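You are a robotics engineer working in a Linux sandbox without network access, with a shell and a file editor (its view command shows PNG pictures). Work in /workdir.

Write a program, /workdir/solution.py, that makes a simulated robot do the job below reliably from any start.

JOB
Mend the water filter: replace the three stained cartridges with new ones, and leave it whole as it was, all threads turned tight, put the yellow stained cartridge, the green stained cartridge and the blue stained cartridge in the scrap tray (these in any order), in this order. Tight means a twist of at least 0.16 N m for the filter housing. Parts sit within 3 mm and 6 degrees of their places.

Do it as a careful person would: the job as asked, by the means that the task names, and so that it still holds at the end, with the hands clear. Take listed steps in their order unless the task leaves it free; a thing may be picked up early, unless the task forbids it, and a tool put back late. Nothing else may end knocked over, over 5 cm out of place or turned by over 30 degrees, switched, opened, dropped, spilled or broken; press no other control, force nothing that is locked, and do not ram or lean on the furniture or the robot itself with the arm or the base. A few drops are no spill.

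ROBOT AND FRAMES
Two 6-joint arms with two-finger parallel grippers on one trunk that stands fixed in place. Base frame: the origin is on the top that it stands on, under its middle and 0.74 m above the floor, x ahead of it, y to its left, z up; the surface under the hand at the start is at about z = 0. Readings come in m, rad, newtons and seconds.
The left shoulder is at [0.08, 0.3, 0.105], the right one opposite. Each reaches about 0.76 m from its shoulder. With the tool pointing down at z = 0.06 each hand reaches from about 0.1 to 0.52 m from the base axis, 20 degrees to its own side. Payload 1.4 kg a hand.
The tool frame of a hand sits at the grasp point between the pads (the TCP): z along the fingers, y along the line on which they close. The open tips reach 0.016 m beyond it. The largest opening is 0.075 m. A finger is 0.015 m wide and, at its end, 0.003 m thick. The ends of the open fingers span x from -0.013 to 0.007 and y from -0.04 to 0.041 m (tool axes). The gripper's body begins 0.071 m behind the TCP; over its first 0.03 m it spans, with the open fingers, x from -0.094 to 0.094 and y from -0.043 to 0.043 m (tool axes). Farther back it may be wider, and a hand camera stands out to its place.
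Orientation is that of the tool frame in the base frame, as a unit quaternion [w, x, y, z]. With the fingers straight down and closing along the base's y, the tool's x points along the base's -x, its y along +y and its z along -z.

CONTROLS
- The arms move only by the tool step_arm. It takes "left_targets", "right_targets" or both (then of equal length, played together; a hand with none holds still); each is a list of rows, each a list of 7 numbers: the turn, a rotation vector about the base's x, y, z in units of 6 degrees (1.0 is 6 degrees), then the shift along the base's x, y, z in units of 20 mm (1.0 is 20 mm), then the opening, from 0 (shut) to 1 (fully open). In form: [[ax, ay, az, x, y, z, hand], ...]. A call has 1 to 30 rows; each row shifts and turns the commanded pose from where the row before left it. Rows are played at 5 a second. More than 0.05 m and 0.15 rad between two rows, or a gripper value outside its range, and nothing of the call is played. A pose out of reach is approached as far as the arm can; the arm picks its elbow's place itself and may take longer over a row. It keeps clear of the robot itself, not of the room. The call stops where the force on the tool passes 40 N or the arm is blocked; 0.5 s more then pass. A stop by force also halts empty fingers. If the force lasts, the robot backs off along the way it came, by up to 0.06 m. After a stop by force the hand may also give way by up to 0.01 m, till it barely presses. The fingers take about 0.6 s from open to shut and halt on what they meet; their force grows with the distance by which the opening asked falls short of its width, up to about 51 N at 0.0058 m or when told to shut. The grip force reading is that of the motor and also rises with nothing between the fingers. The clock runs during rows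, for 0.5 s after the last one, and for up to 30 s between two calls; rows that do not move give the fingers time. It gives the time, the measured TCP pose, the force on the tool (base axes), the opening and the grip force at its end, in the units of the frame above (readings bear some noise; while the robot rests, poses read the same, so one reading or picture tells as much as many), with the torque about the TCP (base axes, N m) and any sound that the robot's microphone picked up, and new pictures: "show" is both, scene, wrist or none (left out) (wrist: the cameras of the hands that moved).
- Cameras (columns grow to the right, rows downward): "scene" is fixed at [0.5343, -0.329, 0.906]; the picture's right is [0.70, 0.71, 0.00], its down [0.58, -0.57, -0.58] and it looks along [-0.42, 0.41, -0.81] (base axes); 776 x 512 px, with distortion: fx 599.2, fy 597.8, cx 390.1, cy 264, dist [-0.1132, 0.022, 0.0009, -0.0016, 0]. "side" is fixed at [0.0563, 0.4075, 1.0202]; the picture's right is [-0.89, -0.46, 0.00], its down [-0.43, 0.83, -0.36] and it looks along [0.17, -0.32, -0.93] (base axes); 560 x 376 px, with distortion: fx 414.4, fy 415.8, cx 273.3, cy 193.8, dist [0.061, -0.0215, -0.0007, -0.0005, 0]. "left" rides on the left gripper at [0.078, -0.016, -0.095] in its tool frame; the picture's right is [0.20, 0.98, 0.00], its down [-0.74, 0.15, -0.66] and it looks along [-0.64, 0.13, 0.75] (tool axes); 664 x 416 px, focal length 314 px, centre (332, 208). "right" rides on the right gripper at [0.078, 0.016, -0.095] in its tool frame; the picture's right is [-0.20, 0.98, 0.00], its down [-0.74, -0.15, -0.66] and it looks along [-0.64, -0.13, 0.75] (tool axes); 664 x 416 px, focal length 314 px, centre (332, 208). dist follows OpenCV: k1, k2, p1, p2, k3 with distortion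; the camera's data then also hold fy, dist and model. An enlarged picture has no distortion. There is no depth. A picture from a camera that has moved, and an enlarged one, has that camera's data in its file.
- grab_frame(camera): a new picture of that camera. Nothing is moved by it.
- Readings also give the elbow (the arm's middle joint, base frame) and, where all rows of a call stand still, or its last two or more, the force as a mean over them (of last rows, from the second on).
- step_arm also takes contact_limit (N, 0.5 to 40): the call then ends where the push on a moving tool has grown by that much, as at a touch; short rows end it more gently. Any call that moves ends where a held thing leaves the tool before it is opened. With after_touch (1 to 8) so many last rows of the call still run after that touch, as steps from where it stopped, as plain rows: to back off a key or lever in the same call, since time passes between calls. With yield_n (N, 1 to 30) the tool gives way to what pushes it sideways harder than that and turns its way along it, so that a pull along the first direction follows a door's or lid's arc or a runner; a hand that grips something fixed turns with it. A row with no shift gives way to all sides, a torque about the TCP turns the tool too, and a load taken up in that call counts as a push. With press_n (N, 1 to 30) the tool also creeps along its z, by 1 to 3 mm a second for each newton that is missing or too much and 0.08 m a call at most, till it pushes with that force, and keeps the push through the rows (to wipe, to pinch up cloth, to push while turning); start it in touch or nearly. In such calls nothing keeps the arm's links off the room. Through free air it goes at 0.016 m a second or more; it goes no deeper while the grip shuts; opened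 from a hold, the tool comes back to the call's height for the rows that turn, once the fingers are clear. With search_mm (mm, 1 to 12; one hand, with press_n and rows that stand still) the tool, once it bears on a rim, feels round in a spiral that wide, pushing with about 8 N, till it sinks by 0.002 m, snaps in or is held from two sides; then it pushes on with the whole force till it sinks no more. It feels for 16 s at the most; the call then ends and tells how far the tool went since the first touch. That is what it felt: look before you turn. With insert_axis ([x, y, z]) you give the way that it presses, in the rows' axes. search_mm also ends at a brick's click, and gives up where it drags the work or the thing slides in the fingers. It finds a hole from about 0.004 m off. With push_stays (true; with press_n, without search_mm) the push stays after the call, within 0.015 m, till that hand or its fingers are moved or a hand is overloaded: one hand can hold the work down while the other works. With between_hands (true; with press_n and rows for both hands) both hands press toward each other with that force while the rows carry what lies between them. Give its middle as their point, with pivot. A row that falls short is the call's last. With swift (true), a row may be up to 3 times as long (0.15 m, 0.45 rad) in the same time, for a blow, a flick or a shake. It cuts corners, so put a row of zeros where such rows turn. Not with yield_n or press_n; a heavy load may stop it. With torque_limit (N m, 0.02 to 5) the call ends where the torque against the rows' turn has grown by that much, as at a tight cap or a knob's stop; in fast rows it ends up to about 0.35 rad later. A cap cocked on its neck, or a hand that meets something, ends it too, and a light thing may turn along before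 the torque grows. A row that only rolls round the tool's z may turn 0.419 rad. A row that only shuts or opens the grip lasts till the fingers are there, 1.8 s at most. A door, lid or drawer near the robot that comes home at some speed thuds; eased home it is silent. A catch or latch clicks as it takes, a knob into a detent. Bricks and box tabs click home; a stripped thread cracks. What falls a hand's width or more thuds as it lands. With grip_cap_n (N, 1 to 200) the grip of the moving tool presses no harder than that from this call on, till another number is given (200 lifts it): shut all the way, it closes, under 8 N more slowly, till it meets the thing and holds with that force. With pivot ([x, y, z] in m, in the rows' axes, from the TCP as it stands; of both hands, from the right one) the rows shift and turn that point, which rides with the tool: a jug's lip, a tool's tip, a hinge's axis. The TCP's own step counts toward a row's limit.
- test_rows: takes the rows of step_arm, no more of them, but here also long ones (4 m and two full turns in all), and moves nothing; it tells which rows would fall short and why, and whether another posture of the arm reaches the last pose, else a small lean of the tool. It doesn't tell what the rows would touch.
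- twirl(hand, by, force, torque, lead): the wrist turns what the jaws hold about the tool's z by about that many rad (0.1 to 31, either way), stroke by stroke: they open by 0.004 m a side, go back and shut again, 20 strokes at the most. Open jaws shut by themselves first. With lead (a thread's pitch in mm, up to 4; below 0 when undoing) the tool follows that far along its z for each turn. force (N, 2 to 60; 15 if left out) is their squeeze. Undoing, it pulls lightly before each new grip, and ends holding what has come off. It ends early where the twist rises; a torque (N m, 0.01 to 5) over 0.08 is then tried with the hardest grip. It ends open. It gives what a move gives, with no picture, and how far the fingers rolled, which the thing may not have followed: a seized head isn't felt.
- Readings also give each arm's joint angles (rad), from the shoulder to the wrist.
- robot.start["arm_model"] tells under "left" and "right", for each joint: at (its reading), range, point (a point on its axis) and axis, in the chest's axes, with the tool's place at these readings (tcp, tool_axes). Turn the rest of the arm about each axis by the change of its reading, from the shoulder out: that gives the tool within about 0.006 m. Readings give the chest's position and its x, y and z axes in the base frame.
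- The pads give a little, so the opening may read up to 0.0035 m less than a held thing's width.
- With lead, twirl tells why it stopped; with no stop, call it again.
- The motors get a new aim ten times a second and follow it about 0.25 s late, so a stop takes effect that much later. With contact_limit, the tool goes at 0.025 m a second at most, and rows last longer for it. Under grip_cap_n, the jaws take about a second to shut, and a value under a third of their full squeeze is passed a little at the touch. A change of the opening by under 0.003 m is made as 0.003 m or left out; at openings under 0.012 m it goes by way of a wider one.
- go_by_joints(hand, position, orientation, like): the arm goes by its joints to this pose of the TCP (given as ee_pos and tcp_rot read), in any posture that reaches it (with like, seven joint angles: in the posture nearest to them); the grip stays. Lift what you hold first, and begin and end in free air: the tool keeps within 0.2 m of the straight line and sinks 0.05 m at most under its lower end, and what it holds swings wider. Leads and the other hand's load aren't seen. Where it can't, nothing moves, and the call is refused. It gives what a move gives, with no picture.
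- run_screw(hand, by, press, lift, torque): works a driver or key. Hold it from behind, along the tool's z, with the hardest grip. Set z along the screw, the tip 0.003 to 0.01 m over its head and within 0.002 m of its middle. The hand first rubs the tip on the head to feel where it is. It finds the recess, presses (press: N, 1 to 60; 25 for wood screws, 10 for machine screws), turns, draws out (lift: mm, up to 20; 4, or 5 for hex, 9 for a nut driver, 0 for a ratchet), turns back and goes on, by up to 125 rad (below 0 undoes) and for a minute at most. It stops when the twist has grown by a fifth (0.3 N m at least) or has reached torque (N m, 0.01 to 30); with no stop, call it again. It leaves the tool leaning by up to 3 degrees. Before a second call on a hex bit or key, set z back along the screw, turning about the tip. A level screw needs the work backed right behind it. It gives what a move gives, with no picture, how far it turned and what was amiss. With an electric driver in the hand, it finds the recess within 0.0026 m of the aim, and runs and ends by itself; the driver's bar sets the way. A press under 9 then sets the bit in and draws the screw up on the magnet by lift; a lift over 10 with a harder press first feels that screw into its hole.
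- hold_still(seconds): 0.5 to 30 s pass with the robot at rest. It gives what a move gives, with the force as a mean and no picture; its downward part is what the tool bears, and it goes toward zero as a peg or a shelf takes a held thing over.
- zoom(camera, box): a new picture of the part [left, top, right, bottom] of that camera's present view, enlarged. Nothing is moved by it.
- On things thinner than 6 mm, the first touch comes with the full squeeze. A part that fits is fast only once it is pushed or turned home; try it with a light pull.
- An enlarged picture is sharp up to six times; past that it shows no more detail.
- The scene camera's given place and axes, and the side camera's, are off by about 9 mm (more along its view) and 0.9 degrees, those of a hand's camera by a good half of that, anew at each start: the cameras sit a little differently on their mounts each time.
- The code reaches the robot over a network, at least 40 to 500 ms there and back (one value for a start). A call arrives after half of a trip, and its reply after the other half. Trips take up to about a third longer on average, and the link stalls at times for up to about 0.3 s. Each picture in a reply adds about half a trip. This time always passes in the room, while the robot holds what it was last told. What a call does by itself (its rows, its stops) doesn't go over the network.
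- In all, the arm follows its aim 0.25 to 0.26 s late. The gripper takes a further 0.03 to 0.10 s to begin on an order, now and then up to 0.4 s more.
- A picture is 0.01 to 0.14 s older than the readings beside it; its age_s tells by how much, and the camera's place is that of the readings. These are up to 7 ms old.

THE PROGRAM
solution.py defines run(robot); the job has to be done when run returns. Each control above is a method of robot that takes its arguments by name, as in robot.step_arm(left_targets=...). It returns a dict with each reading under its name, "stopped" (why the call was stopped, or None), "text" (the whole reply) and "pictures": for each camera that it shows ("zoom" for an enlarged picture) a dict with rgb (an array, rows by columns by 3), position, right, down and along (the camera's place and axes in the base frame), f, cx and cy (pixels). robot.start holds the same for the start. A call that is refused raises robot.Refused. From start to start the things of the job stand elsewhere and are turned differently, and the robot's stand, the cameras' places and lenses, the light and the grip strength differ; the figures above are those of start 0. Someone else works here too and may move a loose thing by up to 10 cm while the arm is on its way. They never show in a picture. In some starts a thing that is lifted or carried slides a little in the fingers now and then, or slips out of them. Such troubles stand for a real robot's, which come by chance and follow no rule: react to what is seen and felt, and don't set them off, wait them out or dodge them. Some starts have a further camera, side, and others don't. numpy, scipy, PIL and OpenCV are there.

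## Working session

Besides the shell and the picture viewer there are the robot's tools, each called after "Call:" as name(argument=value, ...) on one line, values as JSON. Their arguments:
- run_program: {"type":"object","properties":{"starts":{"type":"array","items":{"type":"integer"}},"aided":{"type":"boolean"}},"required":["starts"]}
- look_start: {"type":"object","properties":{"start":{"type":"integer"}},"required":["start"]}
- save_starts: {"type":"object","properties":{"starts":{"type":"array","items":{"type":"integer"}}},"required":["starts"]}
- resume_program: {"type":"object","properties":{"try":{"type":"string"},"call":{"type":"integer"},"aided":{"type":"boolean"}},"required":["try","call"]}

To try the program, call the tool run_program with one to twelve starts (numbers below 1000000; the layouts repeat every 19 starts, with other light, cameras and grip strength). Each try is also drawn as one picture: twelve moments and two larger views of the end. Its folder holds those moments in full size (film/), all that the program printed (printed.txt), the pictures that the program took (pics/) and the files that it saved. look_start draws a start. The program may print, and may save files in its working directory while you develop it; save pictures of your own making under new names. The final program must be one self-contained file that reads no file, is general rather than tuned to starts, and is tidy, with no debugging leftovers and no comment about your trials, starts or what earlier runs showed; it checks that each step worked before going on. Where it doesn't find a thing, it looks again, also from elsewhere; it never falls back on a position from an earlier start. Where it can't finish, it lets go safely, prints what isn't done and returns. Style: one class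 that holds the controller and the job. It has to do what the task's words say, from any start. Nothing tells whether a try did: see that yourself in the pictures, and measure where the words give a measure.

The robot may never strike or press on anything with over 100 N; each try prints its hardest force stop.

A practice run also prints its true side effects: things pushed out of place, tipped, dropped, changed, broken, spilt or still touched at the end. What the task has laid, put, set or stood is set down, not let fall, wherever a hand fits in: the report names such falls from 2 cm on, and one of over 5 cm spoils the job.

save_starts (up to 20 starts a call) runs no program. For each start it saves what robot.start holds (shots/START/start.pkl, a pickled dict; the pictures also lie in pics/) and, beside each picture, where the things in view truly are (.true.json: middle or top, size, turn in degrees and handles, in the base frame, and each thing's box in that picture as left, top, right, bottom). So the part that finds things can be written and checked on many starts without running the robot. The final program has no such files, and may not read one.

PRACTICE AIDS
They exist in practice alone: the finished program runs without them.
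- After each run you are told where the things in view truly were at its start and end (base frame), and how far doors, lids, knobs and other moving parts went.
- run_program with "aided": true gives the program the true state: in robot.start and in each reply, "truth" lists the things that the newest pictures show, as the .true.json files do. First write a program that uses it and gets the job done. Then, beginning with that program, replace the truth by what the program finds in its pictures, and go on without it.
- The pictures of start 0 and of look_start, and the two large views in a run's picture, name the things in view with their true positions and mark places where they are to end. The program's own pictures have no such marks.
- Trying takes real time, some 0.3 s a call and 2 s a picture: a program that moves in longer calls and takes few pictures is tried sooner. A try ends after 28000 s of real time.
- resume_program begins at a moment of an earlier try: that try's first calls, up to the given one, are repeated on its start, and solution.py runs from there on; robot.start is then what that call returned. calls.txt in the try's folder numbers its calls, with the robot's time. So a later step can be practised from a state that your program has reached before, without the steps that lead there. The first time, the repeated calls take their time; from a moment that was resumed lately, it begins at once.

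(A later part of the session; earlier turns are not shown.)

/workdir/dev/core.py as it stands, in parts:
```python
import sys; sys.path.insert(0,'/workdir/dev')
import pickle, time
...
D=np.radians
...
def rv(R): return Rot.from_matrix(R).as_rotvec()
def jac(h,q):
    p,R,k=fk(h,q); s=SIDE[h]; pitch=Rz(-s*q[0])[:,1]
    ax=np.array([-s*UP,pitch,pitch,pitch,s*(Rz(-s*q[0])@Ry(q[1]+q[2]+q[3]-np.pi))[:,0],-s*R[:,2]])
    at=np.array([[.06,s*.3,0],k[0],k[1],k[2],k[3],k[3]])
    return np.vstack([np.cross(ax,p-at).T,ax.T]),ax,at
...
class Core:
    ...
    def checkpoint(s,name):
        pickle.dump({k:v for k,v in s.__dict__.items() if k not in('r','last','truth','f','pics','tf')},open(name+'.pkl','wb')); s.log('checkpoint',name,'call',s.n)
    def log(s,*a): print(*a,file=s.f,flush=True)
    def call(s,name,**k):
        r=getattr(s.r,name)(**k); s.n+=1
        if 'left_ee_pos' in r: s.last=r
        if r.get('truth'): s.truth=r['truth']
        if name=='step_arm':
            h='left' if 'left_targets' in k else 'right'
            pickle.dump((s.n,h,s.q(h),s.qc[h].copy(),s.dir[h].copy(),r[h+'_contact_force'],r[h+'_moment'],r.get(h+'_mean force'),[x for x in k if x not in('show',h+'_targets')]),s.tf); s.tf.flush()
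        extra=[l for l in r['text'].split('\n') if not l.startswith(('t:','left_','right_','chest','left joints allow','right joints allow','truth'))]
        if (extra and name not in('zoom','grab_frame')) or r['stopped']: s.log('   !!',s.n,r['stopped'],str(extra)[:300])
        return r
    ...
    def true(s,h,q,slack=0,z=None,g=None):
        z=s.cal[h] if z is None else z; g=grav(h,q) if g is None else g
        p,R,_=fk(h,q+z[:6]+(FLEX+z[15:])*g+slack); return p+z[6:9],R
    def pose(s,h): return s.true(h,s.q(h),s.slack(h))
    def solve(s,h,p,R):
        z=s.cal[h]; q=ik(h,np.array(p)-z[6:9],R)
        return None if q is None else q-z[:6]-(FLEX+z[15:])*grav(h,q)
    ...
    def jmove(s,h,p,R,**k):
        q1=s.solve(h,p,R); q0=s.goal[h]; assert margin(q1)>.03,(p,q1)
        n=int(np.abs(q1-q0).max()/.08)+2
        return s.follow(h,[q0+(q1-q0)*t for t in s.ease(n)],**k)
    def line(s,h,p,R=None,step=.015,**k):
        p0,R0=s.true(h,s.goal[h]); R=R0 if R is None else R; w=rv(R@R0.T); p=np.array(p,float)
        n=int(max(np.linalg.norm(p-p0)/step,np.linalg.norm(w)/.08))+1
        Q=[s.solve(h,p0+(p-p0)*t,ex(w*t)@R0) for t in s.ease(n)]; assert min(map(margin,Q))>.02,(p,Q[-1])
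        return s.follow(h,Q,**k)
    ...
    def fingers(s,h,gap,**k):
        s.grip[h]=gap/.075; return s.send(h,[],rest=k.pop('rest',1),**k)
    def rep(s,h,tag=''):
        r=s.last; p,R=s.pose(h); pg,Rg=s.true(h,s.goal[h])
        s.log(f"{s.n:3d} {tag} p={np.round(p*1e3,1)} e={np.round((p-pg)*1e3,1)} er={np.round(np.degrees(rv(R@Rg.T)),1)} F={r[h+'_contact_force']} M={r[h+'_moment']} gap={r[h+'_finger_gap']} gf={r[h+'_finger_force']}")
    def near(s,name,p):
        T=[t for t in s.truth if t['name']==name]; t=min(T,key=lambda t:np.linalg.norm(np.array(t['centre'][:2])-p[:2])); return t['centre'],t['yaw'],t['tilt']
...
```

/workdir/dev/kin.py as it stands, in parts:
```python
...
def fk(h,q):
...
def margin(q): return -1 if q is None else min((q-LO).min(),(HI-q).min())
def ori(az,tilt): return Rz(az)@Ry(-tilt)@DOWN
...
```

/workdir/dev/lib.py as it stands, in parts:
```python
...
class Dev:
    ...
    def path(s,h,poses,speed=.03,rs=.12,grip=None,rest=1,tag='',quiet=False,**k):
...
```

```bash
cd /workdir && cat runs/013_start12/log.txt | cut -c1-420 | sed 's/gap=.*gf=[0-9.]*//; s/  */ /g'
```

```text
275 hover [0, -0.003] p=[345.9 41.2 153.9] e=[ 0.9 2.3 -8.1] er=[ 1.2 1.2 -0.1] F=[4.2, -4.6, 2.9] M=[0.05, 0.1, -0.02] 
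 ([0.347, 0.042, 0.106], -4.0, 1) qc-q [ 12. -32. 12. -22. 17. 21.] 405.2
 !! 276 None ['the left tool went since the first touch: [0.0, -0.0001, -0.0011]']
277 search p=[342.6 38.7 146.4] e=[ -2.5 -0.2 -15.7] er=[-0.2 -2.7 -0.6] F=[-1.3, 2.9, 11.4] M=[-0.38, 0.15, -0.11] 
 ([0.345, 0.042, 0.099], -5.0, 0) qc-q [ -8. 36. -126. 104. -13. 13.] 423.3
279 up p=[342.6 38.8 145.3] e=[ -2.5 -0.1 -16.7] er=[ 0.7 -1.4 2. ] F=[-4.2, 11.8, -7.4] M=[-1.02, -0.44, -0.05] 
 ([0.345, 0.041, 0.1], -3.0, 0) qc-q [ -8. -3. -67. 34. -18. -36.] 424.8
281 joints p=[346.8 38.4 191.1] e=[ 1.8 -3.5 1. ] er=[-0.7 -2. 0.8] F=[-3.5, 4.2, -4.3] M=[-0.07, -0.14, 0.04] 
 ([0.345, 0.039, 0.143], -4.0, 1) qc-q [ -9. 12. -22. 30. -20. -20.] 426.0
284 hover [0.003, -0.003] p=[346.3 37.7 157.9] e=[-1.8 -1.2 -4.1] er=[0.8 0.1 0.7] F=[3.2, -4.6, 1.6] M=[0.06, 0.07, 0.02] 
 ([0.346, 0.038, 0.111], -4.0, 2) qc-q [ -2. -27. 18. -30. 3. -5.] 429.2
 !! 285 None ['the left tool went since the first touch: [0.0023, -0.0019, -0.0003]']
286 search p=[344.7 35. 151.8] e=[ -3.4 -4. -10.2] er=[ 0.3 -4.3 -0.7] F=[-0.5, 3.2, 8.1] M=[0.27, 0.19, -0.12] 
 ([0.348, 0.038, 0.105], -5.0, 1) qc-q [ -29. 37. -114. 97. -44. 1.] 447.4
288 up p=[343. 32.5 155.2] e=[-5.1 -6.4 -6.8] er=[ 0.7 -2.5 0.4] F=[-2.3, 6.1, -4.0] M=[0.04, -0.1, -0.04] 
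 ([0.344, 0.035, 0.109], -4.0, 2) qc-q [-29. -0. -37. 20. -30. -23.] 449.0
290 joints p=[347.4 39.3 192.9] e=[ 2.3 -2.6 2.9] er=[-1. -2.2 0.9] F=[-3.4, 3.3, -3.8] M=[-0.04, -0.1, 0.09] 
 ([0.343, 0.039, 0.145], -5.0, 3) qc-q [ -6. 16. -20. 30. -19. -20.] 450.3
293 hover [-0.003, -0.003] p=[342.6 39.7 157.8] e=[ 0.5 0.8 -4.2] er=[1.1 0.1 0.2] F=[4.2, -4.4, 1.6] M=[0.05, 0.06, -0.09] 
 ([0.341, 0.041, 0.111], -5.0, 4) qc-q [ 4. -25. 14. -22. 3. 8.] 453.4
 !! 294 None ['the left tool went since the first touch: [0.0032, -0.0038, -0.0002]']
295 search p=[343.8 34.8 151.3] e=[ 1.7 -4.1 -10.8] er=[ 1.3 -3.1 -0.5] F=[-1.2, 2.2, 10.2] M=[0.24, 0.15, 0.0] 
 ([0.345, 0.038, 0.106], -5.0, 2) qc-q [-17. -2. -55. 56. -38. 7.] 471.7
297 up p=[347.6 30.3 154.4] e=[ 5.5 -8.6 -7.6] er=[ 1.8 -2.4 0. ] F=[-2.8, 6.4, -3.6] M=[-0.02, -0.1, -0.08] 
 ([0.347, 0.034, 0.108], -5.0, 3) qc-q [-17. -46. 21. 3. -37. -2.] 473.2
299 joints p=[348.9 37.6 183.6] e=[ 3.8 -4.3 -6.5] er=[ 0.2 -1.5 0.8] F=[-1.9, 1.5, -4.5] M=[-0.05, -0.09, 0.05] 
 ([0.344, 0.038, 0.137], -4.0, 5) qc-q [ -9. -4. -23. 33. -25. -19.] 474.4
302 hover [0, 0.001] p=[346.7 41.7 154.7] e=[ 1.6 -1.2 -7.3] er=[ 1.2 -0.3 0.6] F=[3.5, -5.3, 1.9] M=[0.06, 0.03, 0.05] 
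 ([0.343, 0.042, 0.108], -4.0, 5) qc-q [ -4. -33. 12. -15. -7. -11.] 477.5
 !! 303 None ['the left tool went since the first touch: [0.0041, -0.0044, -0.0005]']
304 search p=[346.8 36. 150.6] e=[ 1.8 -6.9 -11.4] er=[ 1.5 -3. -1.5] F=[-0.2, -1.2, 13.4] M=[0.24, 0.11, -0.05] 
 ([0.347, 0.039, 0.106], -6.0, 3) qc-q [-28. -7. -48. 60. -39. 9.] 495.8
306 up p=[347.7 32.2 155.4] e=[ 2.6 -10.7 -6.6] er=[ 1. -2.2 -0.8] F=[-2.3, 5.8, -4.9] M=[0.03, -0.1, -0.05] 
 ([0.346, 0.035, 0.109], -6.0, 4) qc-q [-27. -33. 7. 15. -26. -5.] 497.3
308 joints p=[347.6 39.3 191.6] e=[ 2.5 -2.6 1.6] er=[-0.4 -2.2 -0. ] F=[-3.5, 3.5, -4.8] M=[0.03, -0.14, 0.05] 
 ([0.344, 0.039, 0.145], -5.0, 5) qc-q [ -8. 16. -25. 37. -22. -3.] 498.4
311 hover [0, -0.007] p=[348.4 37.7 155.3] e=[ 3.3 2.8 -6.7] er=[ 1.8 -0. 0.3] F=[4.4, -5.1, 1.7] M=[0.13, 0.04, 0.0] 
 ([0.345, 0.038, 0.109], -5.0, 6) qc-q [ 7. -33. 14. -20. -4. 15.] 501.6
 !! 312 None ['the left tool went since the first touch: [-0.0001, -0.0027, -0.0002]']
313 search p=[344.6 33.7 151.9] e=[ -0.5 -1.2 -10.2] er=[ 2.6 -3. -0.7] F=[-0.6, 3.3, 7.1] M=[0.24, 0.01, -0.03] 
 ([0.344, 0.038, 0.107], -5.0, 5) qc-q [-22. -4. -49. 34. -53. 8.] 519.9
315 up p=[347.5 31.1 163.1] e=[ 2.4 -3.8 1. ] er=[ 2.7 -2.8 -0. ] F=[-2.1, 6.4, -4.1] M=[0.11, -0.15, -0.09] 
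 ([0.346, 0.034, 0.117], -5.0, 5) qc-q [-21. -35. 37. -29. -54. -2.] 521.4
317 joints p=[350.4 38.8 178.5] e=[ 5.3 -3.1 -11.6] er=[ 1.2 -1.4 0.9] F=[-0.5, 1.0, -3.6] M=[-0.09, -0.12, 0.05] 
 ([0.345, 0.038, 0.134], -4.0, 7) qc-q [ -8. -12. -31. 37. -35. -19.] 522.5
320 hover [0.005, 0] p=[352.4 44. 155.3] e=[ 2.3 2.1 -6.8] er=[1.6 0.2 0.6] F=[4.2, -6.2, 2.3] M=[0.01, 0.01, 0.08] 
 ([0.346, 0.043, 0.109], -5.0, 9) qc-q [ -6. -35. 18. -25. -14. -19.] 525.6
 !! 321 stopped in row 2 (left hand): it sank and bears again, or is held from two sides; the commanded pose is now the measured one ['the left tool went since the first touch: [0.0097, 0.0017, -0.0065]', 'stopped in row 2 (left hand): it sank and bears again, or is held from two sides; the commanded pose is now the measured one']
322 search p=[361.1 47.5 147.4] e=[ 11. 5.6 -14.7] er=[-0.5 -0.8 -0.8] F=[0.5, -0.6, 1.0] M=[0.01, -0.02, -0.05] 
 ([0.355, 0.045, 0.102], -6.0, 9) qc-q [ 19. 2. -69. 85. 7. 31.] 541.6
324 up p=[359.3 49.2 177.5] e=[ 9.2 7.3 15.5] er=[-0.9 -1.3 -0.8] F=[-4.5, 3.8, -3.9] M=[-0.08, -0.07, -0.02] 
 ([0.353, 0.047, 0.131], -6.0, 8) qc-q [ 19. 1. 47. -18. 7. 31.] 543.0
326 joints p=[349.2 43.3 192.3] e=[4.1 1.4 2.3] er=[-1. -1.1 -0.7] F=[-1.7, 5.8, -4.8] M=[-0.07, -0.09, -0.09] 
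 ([0.344, 0.041, 0.146], -6.0, 9) qc-q [ 8. 21. -27. 40. 3. 22.] 544.2
```

```bash
cd /workdir
cat > solution.py <<'EOF'
import sys; sys.path.insert(0,'/workdir/dev')
from core import *
def run(robot):
    s=Core(robot,pickle.load(open('/workdir/runs/011_start12/p6.pkl','rb'))); h='left'; S=s.S
    c=S[1]*[1,1,0]; T=D(30); R=ori(D(20),T)
    def tr(tag,name='filter housing'):
        s.call('grab_frame',camera='side'); s.rep(h,tag)
        s.log('      ',s.near(name,s.pose(h)[0]),s.last.get(h+'_mean force'))
    d=c+[-.0015,-.003,0]
    s.line(h,d+[0,0,.185],R); s.line(h,d+[0,0,.147],step=.005); tr('in')
    z=.145
    for k in range(8):
        s.line(h,c+[0,0,z],ori(D(-70),T),rest=2); tr('cw')
        s.fingers(h,.075,rest=2); 
        z=.141-.0007*k
        s.line(h,c+[0,0,z],ori(D(20),T)); s.fingers(h,.055,rest=3); z-=.002
    s.checkpoint('p7')
    for a in range(15,-71,-5):
        s.line(h,c+[0,0,z],ori(D(a),T),rest=2); tr(f'az{a}')
EOF
```

```text
(no output)
```

Call:
resume_program(try="011_start12", call=271, aided=true)

```text
start 12: the program ran to its end; ended at 539 s after 79 calls; force stops 0; side effects: filter housing2 is still touched; picture: runs/014_start12/film.png
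truly, at the start (base frame, m): filter cartridge middle [0.144, -0.183, 0.048], turned -75.0 degrees; filter cartridge middle [0.237, 0.015, 0.048], turned 72.0 degrees; filter cartridge middle [0.161, 0.008, 0.048], turned 129.0 degrees; filter housing middle [0.345, 0.137, 0.093], turned -90.0 degrees; filter housing middle [0.345, 0.042, 0.093], turned -90.0 degrees; filter housing middle [0.345, -0.053, 0.093], turned -90.0 degrees; stained cartridge middle [0.345, 0.137, 0.082], turned -90.0 degrees; stained cartridge middle [0.345, 0.042, 0.082], turned -90.0 degrees; stained cartridge middle [0.345, -0.053, 0.082], turned -90.0 degrees; filter scrap top [0.295, 0.315, 0.004], turned -90.0 degrees; leaflet middle [0.546, 0.262, 0.133], turned -89.0 degrees; scrap tray middle [0.295, 0.315, 0.02], turned -90.0 degrees; filter base middle [0.345, 0.015, 0.085], turned -90.0 degrees; limiter ring middle [0.205, -0.535, 0.005], turned -90.0 degrees; swivel spout middle [0.345, -0.613, 0.052], turned 0.0 degrees; spout rest middle [0.345, -0.613, 0.023], turned 0.0 degrees
truly, at the end (base frame, m): filter cartridge middle [0.144, -0.183, 0.048], turned -75.0 degrees; filter cartridge middle [0.237, 0.015, 0.048], turned 72.0 degrees; filter cartridge middle [0.161, 0.008, 0.048], turned 129.0 degrees; filter housing middle [0.345, 0.137, 0.093], turned -90.0 degrees; filter housing middle [0.345, 0.042, 0.093], turned -17.0 degrees; filter housing middle [0.345, -0.053, 0.093], turned -90.0 degrees; stained cartridge middle [0.345, 0.137, 0.082], turned -90.0 degrees; stained cartridge middle [0.345, 0.042, 0.082], turned -85.0 degrees; stained cartridge middle [0.345, -0.053, 0.082], turned -90.0 degrees; filter scrap top [0.295, 0.315, 0.004], turned -90.0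 degrees; filter base middle [0.345, 0.015, 0.085], turned -90.0 degrees; leaflet middle [0.546, 0.262, 0.133], turned -89.0 degrees; scrap tray middle [0.295, 0.315, 0.02], turned -90.0 degrees; limiter ring middle [0.205, -0.535, 0.005], turned -90.0 degrees; swivel spout middle [0.345, -0.613, 0.052], turned 0.0 degrees; spout rest middle [0.345, -0.613, 0.023], turned 0.0 degrees
```

```bash
cd /workdir && cat runs/014_start12/log.txt | cut -c1-420 | sed 's/  */ /g' | awk '{printf "%s%s", (/^ \(/?" ":"\n"), $0}'
```

```text
274 in p=[340.3 44.7 153.5] e=[-3.3 5.8 6.4] er=[ 0.7 0.4 -0.3] F=[1.6, -3.1, 6.9] M=[0.08, 0.13, -0.03] gap=0.057 gf=14.7  ([0.342, 0.046, 0.105], -5.0, 1) None
276 cw p=[345.1 41.9 146.8] e=[0. 0. 1.8] er=[-0.9 -0. 0.8] F=[-4.6, 1.7, -1.8] M=[0.02, 0.11, 0.13] gap=0.057 gf=14.2  ([0.345, 0.042, 0.099], -95.0, 0) [-4.49, 1.41, -2.26]
281 cw p=[346. 38.6 139.5] e=[ 0.9 -3.3 0.5] er=[-1.6 0.2 0.5] F=[-3.0, 0.8, -0.3] M=[-0.05, 0.25, 0.09] gap=0.057 gf=13.7  ([0.345, 0.042, 0.098], 176.0, 0) [-3.69, 0.89, -0.02]
286 cw p=[346.6 37.5 139.1] e=[ 1.5 -4.4 0.7] er=[-2.2 -0.2 0.5] F=[-3.1, 0.3, -0.3] M=[-0.04, 0.19, 0.14] gap=0.057 gf=14.2  ([0.345, 0.042, 0.097], 85.0, 0) [-3.84, 0.41, -0.26]
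291 cw p=[346.4 38.6 139.1] e=[ 1.3 -3.3 1.4] er=[-2.1 0.1 0.8] F=[-3.9, 0.8, -0.9] M=[-0.1, 0.25, 0.12] gap=0.057 gf=14.8  ([0.345, 0.042, 0.097], -4.0, 0) [-4.2, 0.83, 0.2]
296 cw p=[346.8 38.3 137.5] e=[ 1.7 -3.6 0.6] er=[-2.1 0.2 0.4] F=[-3.5, 0.9, 0.3] M=[-0.02, 0.2, 0.1] gap=0.057 gf=14.8  ([0.345, 0.042, 0.096], -94.0, 0) [-4.1, 0.16, -0.16]
301 cw p=[347.1 37.4 137.3] e=[ 2. -4.6 1.1] er=[-2.3 0.1 0.2] F=[-3.6, -0.1, -1.1] M=[-0.09, 0.31, 0.13] gap=0.057 gf=14.5  ([0.345, 0.042, 0.095], 175.0, 0) [-3.62, 0.57, 0.13]
306 cw p=[347.6 37.7 136.8] e=[ 2.5 -4.3 1.3] er=[-2.7 -0. -0. ] F=[-3.4, -1.4, -0.6] M=[-0.05, 0.19, 0.14] gap=0.057 gf=14.4  ([0.345, 0.042, 0.094], 84.0, 0) [-3.65, -0.37, 0.2]
311 cw p=[347.4 37.4 134.8] e=[ 2.3 -4.5 -0.1] er=[-2.6 0.1 0.7] F=[-5.9, -0.4, -0.7] M=[-0.08, 0.1, 0.3] gap=0.057 gf=9.1  ([0.345, 0.042, 0.094], -5.0, 0) [-4.25, -0.62, 0.28]
checkpoint p7 call 314
316 az15 p=[351.7 44.4 134.2] e=[6.7 2.5 0.1] er=[-1. -0.9 2. ] F=[2.4, -5.5, 3.4] M=[0.01, -0.02, 0.37] gap=0.0566 gf=9.1  ([0.345, 0.042, 0.094], -8.0, 0) [2.56, -5.65, 3.61]
318 az10 p=[352.1 44.4 134.2] e=[7. 2.5 0.1] er=[-1.2 -0.6 2.3] F=[2.3, -4.8, 3.9] M=[-0.01, 0.01, 0.39] gap=0.0566 gf=10.6  ([0.345, 0.042, 0.093], -13.0, 0) [2.71, -5.46, 3.06]
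320 az5 p=[352.6 43.3 134.1] e=[ 7.5 1.4 -0. ] er=[-1.3 -1.2 2.4] F=[3.2, -6.1, 4.5] M=[0.09, 0.01, 0.43] gap=0.0566 gf=9.5  ([0.345, 0.042, 0.093], -17.0, 0) [2.81, -5.68, 3.24]
322 az0 p=[355.3 43.3 134.3] e=[10.2 1.4 0.1] er=[-1.4 -1.1 2.3] F=[3.1, -5.5, 2.9] M=[0.02, 0.03, 0.31] gap=0.0566 gf=9.4  ([0.345, 0.042, 0.093], -17.0, 0) [3.33, -5.26, 3.16]
324 az-5 p=[357.8 42. 134.3] e=[12.7 0.1 0.1] er=[-1.7 -1.7 2.1] F=[3.6, -6.7, 2.0] M=[0.08, 0.09, 0.32] gap=0.0563 gf=7.1  ([0.345, 0.042, 0.093], -17.0, 0) [4.24, -5.87, 2.83]
326 az-10 p=[356.9 41.4 134.5] e=[11.8 -0.6 0.3] er=[-1.8 -1.4 2.2] F=[4.9, -5.9, 1.8] M=[0.02, 0.05, 0.36] gap=0.0563 gf=8.1  ([0.345, 0.042, 0.093], -17.0, 0) [3.69, -6.14, 2.71]
328 az-15 p=[358.7 40.3 134.4] e=[13.6 -1.6 0.2] er=[-2. -2.1 1.9] F=[5.4, -6.5, 1.9] M=[0.06, 0.07, 0.29] gap=0.056 gf=6.6  ([0.345, 0.042, 0.093], -17.0, 0) [4.63, -5.91, 1.92]
330 az-20 p=[360.6 38.3 135.1] e=[15.5 -3.6 0.9] er=[-2.1 -2. 2. ] F=[5.0, -6.3, 1.3] M=[0.11, 0.1, 0.3] gap=0.0557 gf=4.0  ([0.345, 0.042, 0.093], -17.0, 0) [5.17, -6.52, 1.86]
332 az-25 p=[360.4 36.5 135. ] e=[15.3 -5.5 0.9] er=[-2.1 -2.4 1.5] F=[5.7, -6.4, 1.4] M=[0.0, 0.02, 0.17] gap=0.0557 gf=4.7  ([0.345, 0.042, 0.093], -17.0, 0) [5.54, -6.67, 1.3]
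334 az-30 p=[358.8 36.3 135.2] e=[13.7 -5.7 1. ] er=[-2.2 -2. 1.6] F=[5.2, -5.9, 1.6] M=[0.07, 0.05, 0.23] gap=0.056 gf=5.4  ([0.345, 0.042, 0.093], -17.0, 0) [5.3, -6.64, 1.44]
336 az-35 p=[358.9 34.7 135.2] e=[13.8 -7.3 1. ] er=[-2.8 -2.1 1.3] F=[4.1, -6.3, 1.7] M=[0.06, 0.07, 0.24] gap=0.0557 gf=4.4  ([0.345, 0.042, 0.093], -17.0, 0) [4.31, -6.61, 0.98]
338 az-40 p=[358.5 33. 135.3] e=[13.4 -8.9 1.1] er=[-3.1 -2.2 1.5] F=[4.9, -6.4, 1.3] M=[0.14, 0.06, 0.29] gap=0.0557 gf=4.8  ([0.345, 0.042, 0.093], -17.0, 0) [5.28, -7.28, 1.35]
340 az-45 p=[355.5 33.5 133.7] e=[10.4 -8.4 -0.5] er=[-2.9 -1.6 0.9] F=[1.5, -4.2, -0.7] M=[-0.05, -0.06, 0.22] gap=0.0557 gf=5.2  ([0.345, 0.042, 0.093], -17.0, 0) [1.39, -4.32, 0.48]
342 az-50 p=[354.2 33.3 135.5] e=[ 9.2 -8.6 1.3] er=[-3.3 -1.5 0.9] F=[-1.5, -2.9, -0.1] M=[-0.06, -0.05, 0.28] gap=0.056 gf=6.6  ([0.345, 0.042, 0.093], -17.0, 0) [-1.49, -2.6, 0.06]
344 az-55 p=[352.9 32.4 135.9] e=[ 7.8 -9.5 1.7] er=[-3.5 -1.5 0.6] F=[-3.2, -2.9, 0.1] M=[-0.02, -0.03, 0.31] gap=0.056 gf=6.2  ([0.345, 0.042, 0.093], -17.0, 0) [-2.96, -2.49, -0.37]
346 az-60 p=[352. 31.9 135.9] e=[ 6.9 -10.1 1.8] er=[-3.6 -1.3 -0.5] F=[-3.5, -1.3, -0.7] M=[-0.07, -0.04, 0.17] gap=0.056 gf=6.0  ([0.345, 0.042, 0.093], -17.0, 0) [-3.98, -2.44, -0.08]
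348 az-65 p=[350.2 32.6 136.1] e=[ 5.1 -9.3 2. ] er=[-3.4 -0.8 0.4] F=[-4.1, -1.5, 1.1] M=[-0.11, 0.01, 0.29] gap=0.0563 gf=8.4  ([0.345, 0.042, 0.093], -17.0, 0) [-3.98, -1.7, -0.27]
350 az-70 p=[349.2 31.8 136.5] e=[ 4.2 -10.1 2.4] er=[-3.5 -0.8 0.3] F=[-4.1, -2.0, 0.2] M=[-0.04, -0.01, 0.35] gap=0.0563 gf=7.3  ([0.345, 0.042, 0.093], -17.0, 0) [-4.39, -2.1, -0.22]
```

```bash
cd /workdir && cat > solution.py <<'EOF'
import sys; sys.path.insert(0,'/workdir/dev')
from core import *
def run(robot):
    s=Core(robot,pickle.load(open('/workdir/runs/014_start12/p7.pkl','rb'))); h='left'; S=s.S
    c=S[1]*[1,1,0]; T=D(30); R=ori(D(20),T)
    def tr(tag,name='filter housing'):
        s.call('grab_frame',camera='side'); s.rep(h,tag)
        s.log('      ',s.near(name,s.pose(h)[0]))
    z=.138
    s.fingers(h,.075,rest=2); s.line(h,c+[0,0,z],ori(D(0),T)); s.line(h,c+[0,0,z],ori(D(20),T)); tr('open'); s.fingers(h,0,rest=3); tr('grip')
    for a in range(15,-71,-5):
        s.line(h,c+[0,0,z],ori(D(a),T),rest=2); tr(f'az{a}')
    s.fingers(h,.075,rest=2); tr('open')
    s.line(h,c+[0,0,z],ori(D(-60),T)); s.line(h,c+[0,0,z],ori(D(-70),T));s.fingers(h,0,rest=3); tr('grip')
    for a in range(-65,21,5):
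        s.line(h,c+[0,0,z],ori(D(a),T),rest=2); tr(f'az{a}')
EOF
```

```text
(no output)
```

Call:
resume_program(try="014_start12", call=314, aided=true)

```text
start 12: the program ran to its end; ended at 585 s after 84 calls; force stops 0; side effects: filter housing2 is still touched; picture: runs/015_start12/film.png
truly, at the start (base frame, m): filter cartridge middle [0.144, -0.183, 0.048], turned -75.0 degrees; filter cartridge middle [0.237, 0.015, 0.048], turned 72.0 degrees; filter cartridge middle [0.161, 0.008, 0.048], turned 129.0 degrees; filter housing middle [0.345, 0.137, 0.093], turned -90.0 degrees; filter housing middle [0.345, 0.042, 0.093], turned -90.0 degrees; filter housing middle [0.345, -0.053, 0.093], turned -90.0 degrees; stained cartridge middle [0.345, 0.137, 0.082], turned -90.0 degrees; stained cartridge middle [0.345, 0.042, 0.082], turned -90.0 degrees; stained cartridge middle [0.345, -0.053, 0.082], turned -90.0 degrees; filter scrap top [0.295, 0.315, 0.004], turned -90.0 degrees; leaflet middle [0.546, 0.262, 0.133], turned -89.0 degrees; scrap tray middle [0.295, 0.315, 0.02], turned -90.0 degrees; filter base middle [0.345, 0.015, 0.085], turned -90.0 degrees; limiter ring middle [0.205, -0.535, 0.005], turned -90.0 degrees; swivel spout middle [0.345, -0.613, 0.052], turned 0.0 degrees; spout rest middle [0.345, -0.613, 0.023], turned 0.0 degrees
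truly, at the end (base frame, m): filter cartridge middle [0.144, -0.183, 0.048], turned -75.0 degrees; filter cartridge middle [0.237, 0.015, 0.048], turned 72.0 degrees; filter cartridge middle [0.161, 0.008, 0.048], turned 129.0 degrees; filter housing middle [0.345, 0.14, 0.093], turned -94.0 degrees; filter housing middle [0.339, 0.045, 0.093], turned -20.0 degrees; filter housing middle [0.333, -0.05, 0.093], turned -94.0 degrees; stained cartridge middle [0.345, 0.139, 0.082], turned -93.0 degrees; stained cartridge middle [0.339, 0.045, 0.082], turned -89.0 degrees; stained cartridge middle [0.333, -0.05, 0.082], turned -93.0 degrees; filter scrap top [0.295, 0.315, 0.004], turned -90.0 degrees; filter base middle [0.337, 0.018, 0.085], turned -94.0 degrees; leaflet middle [0.546, 0.262, 0.133], turned -89.0 degrees; limiter ring middle [0.205, -0.535, 0.005], turned -90.0 degrees; scrap tray middle [0.295, 0.315, 0.02], turned -90.0 degrees; swivel spout middle [0.345, -0.613, 0.052], turned 0.0 degrees; spout rest middle [0.345, -0.613, 0.023], turned 0.0 degrees
```

```bash
cd /workdir && cat runs/015_start12/log.txt | cut -c1-420 | sed 's/  */ /g' | awk '{printf "%s%s", (/^ \(/?" ":"\n"), $0}'
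```

```text
318 open p=[346.1 49.7 137.8] e=[ 1. 7.8 -0.3] er=[ 0.1 0. -0.2] F=[-2.2, 5.8, -3.4] M=[-0.08, 0.0, -0.07] gap=0.0746 gf=0.0  ([0.345, 0.042, 0.094], -5.0, 0)
320 grip p=[349.4 43.5 137.5] e=[ 4.3 1.6 -0.5] er=[-0.9 -0.7 0.3] F=[-3.7, 5.5, -0.6] M=[-0.68, -0.32, -0.29] gap=0.0563 gf=49.7  ([0.345, 0.042, 0.094], -5.0, 0)
322 az15 p=[351. 44.4 137. ] e=[ 5.9 2.5 -1.1] er=[-0.8 -0.9 2. ] F=[2.7, -5.9, 3.9] M=[-0.03, -0.1, 0.32] gap=0.0563 gf=50.0  ([0.345, 0.042, 0.094], -9.0, 0)
324 az10 p=[351.3 43.7 136.9] e=[ 6.2 1.8 -1.1] er=[-1. -0.8 1.8] F=[2.3, -5.7, 3.8] M=[0.03, -0.05, 0.35] gap=0.0563 gf=50.0  ([0.345, 0.042, 0.093], -14.0, 0)
326 az5 p=[350.8 43.6 136.8] e=[ 5.7 1.7 -1.2] er=[-1.2 -0.8 3.4] F=[2.1, -9.3, 4.8] M=[0.81, 0.18, 0.95] gap=0.0563 gf=50.2  ([0.345, 0.042, 0.093], -17.0, 0)
328 az0 p=[351.8 43.5 136.4] e=[ 6.8 1.6 -1.6] er=[-1.9 -0.7 5.6] F=[1.6, -6.9, 2.7] M=[0.33, -0.04, 1.13] gap=0.0563 gf=49.4  ([0.345, 0.042, 0.093], -17.0, 0)
330 az-5 p=[355.8 42.4 136.6] e=[10.7 0.5 -1.5] er=[-2.3 -1.2 5. ] F=[3.0, -6.9, 2.8] M=[0.1, 0.16, 0.83] gap=0.056 gf=47.4  ([0.345, 0.042, 0.093], -17.0, 0)
332 az-10 p=[356.7 41.5 136.7] e=[11.6 -0.4 -1.3] er=[-3. -1.5 7.4] F=[2.4, -8.3, 2.5] M=[0.72, 0.18, 1.62] gap=0.0557 gf=45.9  ([0.345, 0.042, 0.093], -17.0, 0)
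334 az-15 p=[358.7 41.4 136.2] e=[13.6 -0.5 -1.8] er=[-3.4 -1.5 8.6] F=[3.1, -9.7, 3.0] M=[0.61, 0.34, 1.72] gap=0.0557 gf=45.9  ([0.345, 0.042, 0.093], -17.0, 0)
336 az-20 p=[362.1 38.9 136.7] e=[17. -3. -1.3] er=[-3.2 -2. 6. ] F=[3.7, -9.1, 1.3] M=[0.56, 0.01, 1.24] gap=0.0541 gf=49.1  ([0.345, 0.042, 0.093], -17.0, 0)
338 az-25 p=[363.1 37.5 136.9] e=[18. -4.5 -1.1] er=[-3.5 -2. 7.5] F=[4.4, -10.4, 1.2] M=[0.64, 0.08, 1.48] gap=0.0538 gf=46.2  ([0.345, 0.042, 0.093], -17.0, 0)
340 az-30 p=[362.2 35.9 136.2] e=[17.1 -6. -1.9] er=[-3.9 -2.1 7.9] F=[4.4, -9.4, 0.2] M=[0.45, 0.05, 1.53] gap=0.0534 gf=44.1  ([0.343, 0.043, 0.093], -18.0, 0)
342 az-35 p=[363.3 32.9 136.2] e=[18.2 -9. -1.8] er=[-4.2 -2.1 4.5] F=[5.8, -9.3, 0.2] M=[0.14, 0.01, 0.92] gap=0.0515 gf=47.7  ([0.342, 0.043, 0.093], -19.0, 0)
344 az-40 p=[363.3 29.9 136.7] e=[ 18.2 -12. -1.4] er=[-4.4 -2.2 5.2] F=[3.8, -9.4, 0.8] M=[0.19, -0.05, 1.12] gap=0.0506 gf=42.6  ([0.341, 0.044, 0.093], -20.0, 0)
346 az-45 p=[361.3 25.9 136.3] e=[ 16.2 -16. -1.8] er=[-4.2 -2.6 1.9] F=[3.0, -8.5, -0.5] M=[0.29, -0.17, 0.69] gap=0.047 gf=48.5  ([0.34, 0.044, 0.093], -20.0, 0)
 !! 347 stopped in row 4 (left hand): the held thing left the tool; the commanded pose is now the measured one ['stopped in row 4 (left hand): the held thing left the tool; the commanded pose is now the measured one']
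348 az-50 p=[360. 13.9 150. ] e=[ 14.9 -28. 12. ] er=[-7.1 -3.3 -1.7] F=[-0.9, 0.2, -0.3] M=[0.05, 0.04, -0.01] gap=0.0 gf=38.1  ([0.339, 0.045, 0.093], -20.0, 0)
350 az-55 p=[361.2 14.7 150.7] e=[ 16.1 -27.2 12.6] er=[-7.2 -3.7 -0.6] F=[-1.5, 0.3, -1.0] M=[-0.03, -0.09, 0.12] gap=0.0 gf=37.9  ([0.339, 0.045, 0.093], -20.0, 0)
352 az-60 p=[360. 14. 151.1] e=[ 14.9 -28. 13. ] er=[-7.8 -3.6 -0.4] F=[-3.6, 1.5, -2.7] M=[0.0, -0.05, 0.07] gap=0.0 gf=38.2  ([0.339, 0.045, 0.093], -20.0, 0)
354 az-65 p=[360.4 14.6 151.7] e=[ 15.3 -27.3 13.6] er=[-8.4 -2.8 -0.7] F=[-4.4, 1.2, -3.5] M=[0.01, -0.09, 0.11] gap=0.0 gf=38.4  ([0.339, 0.045, 0.093], -20.0, 0)
356 az-70 p=[361.7 13.9 151.6] e=[ 16.7 -28. 13.6] er=[-8.1 -2.1 -0.7] F=[-5.5, 1.8, -3.8] M=[-0.07, -0.05, 0.08] gap=0.0 gf=38.5  ([0.339, 0.045, 0.093], -20.0, 0)
358 open p=[363.1 16.4 152.1] e=[ 18. -25.6 14. ] er=[-8. -2.1 -0.5] F=[-4.7, 2.5, -2.0] M=[-0.01, -0.09, 0.06] gap=0.0749 gf=0.1  ([0.339, 0.045, 0.093], -20.0, 0)
362 grip p=[354.5 11. 152.3] e=[ 9.4 -31. 14.2] er=[-9.5 -0.4 -1.8] F=[-4.2, 1.1, -1.7] M=[-0.06, 0.01, 0.02] gap=0.0 gf=38.9  ([0.339, 0.045, 0.093], -20.0, 0)
364 az-65 p=[361.8 12.8 150. ] e=[ 16.7 -29.1 11.9] er=[-8.3 -2.2 -1.1] F=[4.3, -2.3, 3.2] M=[0.04, 0.07, -0.08] gap=0.0 gf=38.5  ([0.339, 0.045, 0.093], -20.0, 0)
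366 az-60 p=[363.3 13.5 149.7] e=[ 18.3 -28.4 11.7] er=[-7.8 -3.4 -0.9] F=[4.4, -3.7, 3.3] M=[0.07, 0.09, -0.08] gap=0.0 gf=39.3  ([0.339, 0.045, 0.093], -20.0, 0)
368 az-55 p=[363.5 13.4 148.9] e=[ 18.4 -28.5 10.8] er=[-7.2 -4.3 -0.6] F=[4.1, -3.0, 3.1] M=[0.03, 0.09, -0.06] gap=0.0 gf=38.2  ([0.339, 0.045, 0.093], -20.0, 0)
370 az-50 p=[364.3 14.5 148.9] e=[ 19.3 -27.4 10.9] er=[-6.7 -4.8 -0.9] F=[5.3, -2.9, 2.6] M=[0.03, 0.08, -0.08] gap=0.0 gf=39.2  ([0.339, 0.045, 0.093], -20.0, 0)
372 az-45 p=[363.9 14.6 147.9] e=[ 18.8 -27.3 9.9] er=[-6.2 -5.6 -1.1] F=[4.2, -1.8, 1.9] M=[0.03, 0.1, -0.06] gap=0.0 gf=37.7  ([0.339, 0.045, 0.093], -20.0, 0)
374 az-40 p=[364.1 14.6 148.1] e=[ 19. -27.3 10.1] er=[-5.6 -6.2 -0.9] F=[3.6, -1.4, 1.6] M=[0.07, 0.09, -0.12] gap=0.0 gf=38.6  ([0.339, 0.045, 0.093], -20.0, 0)
376 az-35 p=[363.4 14.5 148.5] e=[ 18.3 -27.4 10.4] er=[-5.3 -6.7 -0.8] F=[1.3, -0.1, -0.1] M=[-0.06, -0.03, -0.05] gap=0.0 gf=38.7  ([0.339, 0.045, 0.093], -20.0, 0)
378 az-30 p=[362.2 15.8 151.2] e=[ 17.1 -26.1 13.2] er=[-4.7 -7.2 -1. ] F=[-1.0, 3.6, -2.9] M=[-0.07, -0.06, -0.1] gap=0.0 gf=38.7  ([0.339, 0.045, 0.093], -20.0, 0)
380 az-25 p=[360.6 16.1 153.3] e=[ 15.5 -25.8 15.2] er=[-4.4 -7.5 -0.9] F=[-2.6, 4.5, -1.7] M=[-0.02, -0.04, -0.06] gap=0.0 gf=38.4  ([0.339, 0.045, 0.093], -20.0, 0)
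382 az-20 p=[361.2 16.4 153.4] e=[ 16.1 -25.5 15.3] er=[-3.7 -8. -0.8] F=[-2.4, 4.5, -2.9] M=[-0.05, -0.03, -0.05] gap=0.0 gf=38.1  ([0.339, 0.045, 0.093], -20.0, 0)
384 az-15 p=[361.4 16.7 153.4] e=[ 16.3 -25.2 15.4] er=[-3. -8.4 -0.9] F=[-3.0, 5.8, -2.6] M=[-0.02, 0.0, -0.07] gap=0.0 gf=39.2  ([0.339, 0.045, 0.093], -20.0, 0)
386 az-10 p=[360.9 15.9 153. ] e=[ 15.8 -26. 15. ] er=[-2.3 -8.2 -0.8] F=[-2.5, 5.2, -2.4] M=[-0.08, -0.04, -0.07] gap=0.0 gf=39.1  ([0.339, 0.045, 0.093], -20.0, 0)
388 az-5 p=[360.9 15.9 152.9] e=[ 15.8 -26.1 14.8] er=[-1.8 -8.8 -0.9] F=[-2.1, 4.7, -2.2] M=[-0.07, -0.06, -0.13] gap=0.0 gf=38.7  ([0.339, 0.045, 0.093], -20.0, 0)
390 az0 p=[361.5 14.5 152.7] e=[ 16.4 -27.4 14.7] er=[-1.1 -8.2 -0.8] F=[-1.5, 4.9, -3.6] M=[-0.06, 0.01, -0.08] gap=0.0 gf=38.4  ([0.339, 0.045, 0.093], -20.0, 0)
392 az5 p=[361.5 14.6 151.7] e=[ 16.4 -27.3 13.7] er=[-0.2 -8.4 -0.8] F=[-1.4, 5.3, -2.6] M=[-0.08, 0.02, -0.07] gap=0.0 gf=38.1  ([0.339, 0.045, 0.093], -20.0, 0)
394 az10 p=[360.6 13.5 150.3] e=[ 15.5 -28.4 12.2] er=[ 0.3 -8.3 -1.1] F=[-3.8, 4.9, -2.0] M=[-0.04, -0.01, -0.06] gap=0.0 gf=38.2  ([0.339, 0.045, 0.093], -20.0, 0)
396 az15 p=[361.2 14.1 150. ] e=[ 16.2 -27.9 12. ] er=[ 0.9 -8.1 -0.6] F=[-2.9, 6.3, -3.6] M=[-0.08, 0.0, -0.06] gap=0.0 gf=38.2  ([0.339, 0.045, 0.093], -20.0, 0)
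398 az20 p=[360.3 14.5 150.5] e=[ 15.3 -27.4 12.5] er=[ 1.4 -7.9 -0.4] F=[-1.9, 4.3, -2.5] M=[-0.06, 0.0, -0.05] gap=0.0 gf=38.7  ([0.339, 0.045, 0.093], -20.0, 0)
```

```bash
cd /workdir
cat > dev/a9.py <<'EOF'
from core import *
def load(f):
    out=[]; f=open(f,'rb')
    while True:
        try: out.append(pickle.load(f))
        except EOFError: return out
T=load('../runs/014_start12/trace.pkl')+[t for t in load('../runs/015_start12/trace.pkl') if t[0]<346]
L=np.array([t[3]-t[2] for t in T]); tau=np.array([-jac(t[1],t[2])[0].T@np.r_[t[5],t[6]] for t in T])
for j in range(6):
    A=np.c_[tau[:,j],np.ones(len(T))]; x,*_=np.linalg.lstsq(A,L[:,j],rcond=None)
    print(j,'kp',1/x[0],'bias mrad',x[1]*1e3,'res',np.std(A@x-L[:,j])*1e3,'range',L[:,j].min(),L[:,j].max())
EOF
cd dev && python3 a9.py
```

```text
0 kp 133.49116374174653 bias mrad 8.57200732765728 res 4.3195747190782505 range -0.004708955170051654 0.02147154798760542
1 kp -69.13001394205371 bias mrad 6.3024209787969605 res 18.260760903261776 range -0.03001029951571693 0.03501246921522849
2 kp 95.14900196707448 bias mrad -17.568435991424437 res 8.399890658368367 range -0.04604353593799182 0.02683847886547941
3 kp -582.4483086535115 bias mrad 36.72563496508294 res 29.341346340887164 range -0.05100505418672241 0.1211498588403983
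4 kp 81.6802302663463 bias mrad -3.4536970854937787 res 20.002375514618052 range -0.05608991089004767 0.020019638286509656
5 kp 11.42977284988028 bias mrad 5.559705992470307 res 7.959955091840174 range -0.14468105181624547 0.033557331489198816
```

```bash
cd /workdir && cat > solution.py <<'EOF'
import sys; sys.path.insert(0,'/workdir/dev')
from core import *
def run(robot):
    s=Core(robot,pickle.load(open('/workdir/runs/005_start12/cal.pkl','rb'))); h='left'; S=s.S
    rng=np.random.default_rng(1)
    s.line(h,S[1]*[1,1,0]+[0,0,.23])
    def joints(p,R):
        q=s.solve(h,np.array(p),R); p,Rr,_=fk(h,q); x=Rot.from_matrix(Rr).as_quat()
        s.call('go_by_joints',hand=h,position=list(map(float,p)),orientation=[float(x[i]) for i in(3,0,1,2)],like=list(map(float,np.insert(q,2,0)))); s.qc[h]=q; s.goal[h]=q
    joints([.27,.32,.23],ori(0,D(30)))
    for k in range(70):
        while True:
            p=np.array([rng.uniform(.15,.36),rng.uniform(.2,.45),rng.uniform(.12,.24)]); R=ori(D(rng.uniform(-40,40)),D(rng.uniform(15,35)))
            if k%2: p=s.true(h,s.goal[h])[0]+[0,0,-.025]; R=s.true(h,s.goal[h])[1]
            q=s.solve(h,p,R)
            if margin(q)>.1 and np.hypot(p[0]-.06,p[1]-.3)>.2 and (k%2 or p[2]>.13): break
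            if k%2: break
        if k%2: s.line(h,p,R,step=.006)
        else: s.jmove(h,p,R)
    joints([.27,.32,.23],ori(0,D(30)))
    def test(p,R):
        q=s.solve(h,np.array(p),R)
        if margin(q)<0: s.log(p,'no ik',q); return
        p1,R1,_=fk(h,q); p0,R0,_=fk(h,s.qc[h])
        r=s.call('test_rows',left_targets=[[*map(float,rv(R1@R0.T)/D(6)),*map(float,(p1-p0)/.02),1.]]); s.log(p,np.round(q,2),r['text'][:600])
    for r_,az,t in ((.2,0,30),(.16,0,30),(.13,0,30),(.13,0,15),(.13,0,0),(.13,60,20),(.13,90,20),(.16,60,20),(.16,0,15)): s.log(r_,az,t); test([.06+r_,.3,.08],ori(D(az),D(t)))
    for p,az in (([.1,.05,.08],-80),([.06,.08,.08],-90),([.12,0,.08],-60),([.12,0,.08],-120),([.3,-.2,.22],-60)): s.log(az); test(p,ori(D(az),D(25)))
EOF
```

```text
(no output)
```

Call:
resume_program(try="005_start12", call=49)

```text
start 12: the program ran to its end; ended at 272 s after 86 calls; force stops 0; side effects: none; picture: runs/016_start12/film.png
truly, at the start (base frame, m): filter cartridge middle [0.144, -0.183, 0.048], turned -75.0 degrees; filter cartridge middle [0.237, 0.015, 0.048], turned 72.0 degrees; filter cartridge middle [0.161, 0.008, 0.048], turned 129.0 degrees; filter housing middle [0.345, 0.137, 0.093], turned -90.0 degrees; filter housing middle [0.345, 0.042, 0.093], turned -90.0 degrees; filter housing middle [0.345, -0.053, 0.093], turned -90.0 degrees; stained cartridge middle [0.345, 0.137, 0.082], turned -90.0 degrees; stained cartridge middle [0.345, 0.042, 0.082], turned -90.0 degrees; stained cartridge middle [0.345, -0.053, 0.082], turned -90.0 degrees; filter scrap top [0.295, 0.315, 0.004], turned -90.0 degrees; leaflet middle [0.546, 0.262, 0.133], turned -89.0 degrees; scrap tray middle [0.295, 0.315, 0.02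], turned -90.0 degrees; filter base middle [0.345, 0.015, 0.085], turned -90.0 degrees; limiter ring middle [0.205, -0.535, 0.005], turned -90.0 degrees; swivel spout middle [0.345, -0.613, 0.052], turned 0.0 degrees; spout rest middle [0.345, -0.613, 0.023], turned 0.0 degrees
truly, at the end (base frame, m): filter cartridge middle [0.144, -0.183, 0.048], turned -75.0 degrees; filter cartridge middle [0.237, 0.015, 0.048], turned 72.0 degrees; filter cartridge middle [0.161, 0.008, 0.048], turned 129.0 degrees; filter housing middle [0.345, 0.137, 0.093], turned -90.0 degrees; filter housing middle [0.345, 0.042, 0.093], turned -90.0 degrees; filter housing middle [0.345, -0.053, 0.093], turned -90.0 degrees; stained cartridge middle [0.345, 0.137, 0.082], turned -90.0 degrees; stained cartridge middle [0.345, 0.042, 0.082], turned -90.0 degrees; stained cartridge middle [0.345, -0.053, 0.082], turned -90.0 degrees; filter scrap top [0.295, 0.315, 0.004], turned -90.0 degrees; scrap tray middle [0.295, 0.315, 0.02], turned -90.0 degrees; leaflet middle [0.546, 0.262, 0.133], turned -89.0 degrees; limiter ring middle [0.205, -0.535, 0.005], turned -90.0 degrees; swivel spout middle [0.345, -0.613, 0.052], turned 0.0 degrees; filter base middle [0.345, 0.015, 0.085], turned -90.0 degrees; spout rest middle [0.345, -0.613, 0.023], turned 0.0 degrees
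```

```bash
cd /workdir && grep -v '!!' runs/016_start12/log.txt | cut -c1-500; grep '!!' runs/016_start12/log.txt | head -3| cut -c1-300; sed -i "s#^T=.*#T=load('../runs/016_start12/trace.pkl')[1:]#" dev/a9.py; cd dev; python3 a9.py
```

```text
0.2 0 30
[0.26, 0.3, 0.08] [-0.03 -0.54  2.45  0.78  1.56  0.04] every row is in reach
0.16 0 30
[0.22, 0.3, 0.08] [-0.04 -0.73  2.52  0.89  1.56  0.03] left hand would fall short: row 1 (row 1: the arm would meet the robot's body; short by 0.035 m and 0.0 rad; no clear posture reaches the last pose from here; it does with the tool turned by [-0.017, 0.262, 0.0] rad about the base axes)
0.13 0 30
[0.19, 0.3, 0.08] [-0.05 -0.88  2.56  1.01  1.55  0.02] left hand would fall short: row 1 (row 1: the arm would meet the robot's body; short by 0.054 m and 0.0 rad; no clear posture reaches the last pose from here; it does with the tool turned by [-0.035, 0.524, -0.017] rad about the base axes)
0.13 0 15
[0.19, 0.3, 0.08] [-0.03 -0.58  2.41  1.11  1.57  0.03] left hand would fall short: row 1 (row 1: the arm would meet the robot's body; short by 0.022 m and 0.035 rad; no clear posture reaches the last pose from here; it does with the tool turned by [-0.017, 0.262, 0.0] rad about the base axes)
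0.13 0 0
[0.19, 0.3, 0.08] [-0.02 -0.3   2.27  1.24  1.58  0.04] every row is in reach
0.13 60 20
[0.19, 0.3, 0.08] [ 0.06 -0.58  2.41  1.22  1.89  1.15] every row is in reach
0.13 90 20
[0.19, 0.3, 0.08] [ 0.07 -0.48  2.36  1.36  1.93  1.71] every row is in reach
0.16 60 20
[0.22, 0.3, 0.08] [ 0.05 -0.45  2.34  1.15  1.89  1.14] every row is in reach
0.16 0 15
[0.22, 0.3, 0.08] [-0.03 -0.44  2.35  1.05  1.57  0.04] every row is in reach
-80
[0.1, 0.05, 0.08] [ 1.34 -0.31  2.29  0.79  1.55  0.01] every row is in reach
-90
[0.06, 0.08, 0.08] [ 1.48 -0.46  2.38  0.85  1.54 -0.02] every row is in reach
-60
[0.12, 0, 0.08] [ 1.35 -0.09  2.11  0.76  1.7   0.34] every row is in reach
-120
[0.12, 0, 0.08] [ 1.24 -0.03  2.04  0.9   1.25 -0.74] every row is in reach
-60
[0.3, -0.2, 0.22] no ik None
   !! 123 None ['every row is in reach']
   !! 124 None ["left hand would fall short: row 1 (row 1: the arm would meet the robot's body; short by 0.035 m and 0.0 rad; no clear posture reaches the last pose from here; it does with the tool turned by [-0.017, 0.262, 0.0] rad about the base axes)"]
   !! 125 None ["left hand would fall short: row 1 (row 1: the arm would meet the robot's body; short by 0.054 m and 0.0 rad; no clear posture reaches the last pose from here; it does with the tool turned by [-0.035, 0.524, -0.017] rad about the base axes)"]
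0 kp 59.99181613531261 bias mrad 2.052501916398563 res 6.019657512317932 range -0.010833014995078272 0.024868292850211634
1 kp -55.51582741623143 bias mrad -3.088191144574326 res 11.544044358338803 range -0.023580709936002316 0.022967195750766112
2 kp 67.76624953648997 bias mrad -3.1754924269305134 res 7.42926335749784 range -0.03445950803790199 0.026276867616727095
3 kp -40.24184295097771 bias mrad -2.921862852516426 res 15.069576956096027 range -0.0380601264277427 0.030200886268934246
4 kp -39.82798923119712 bias mrad 3.025177526754919 res 14.865327096964 range -0.020011961754099472 0.02584751096716853
5 kp 8.657476313646368 bias mrad 2.731231552932132 res 12.687490410821292 range -0.026108104140655702 0.030242140877259183
```

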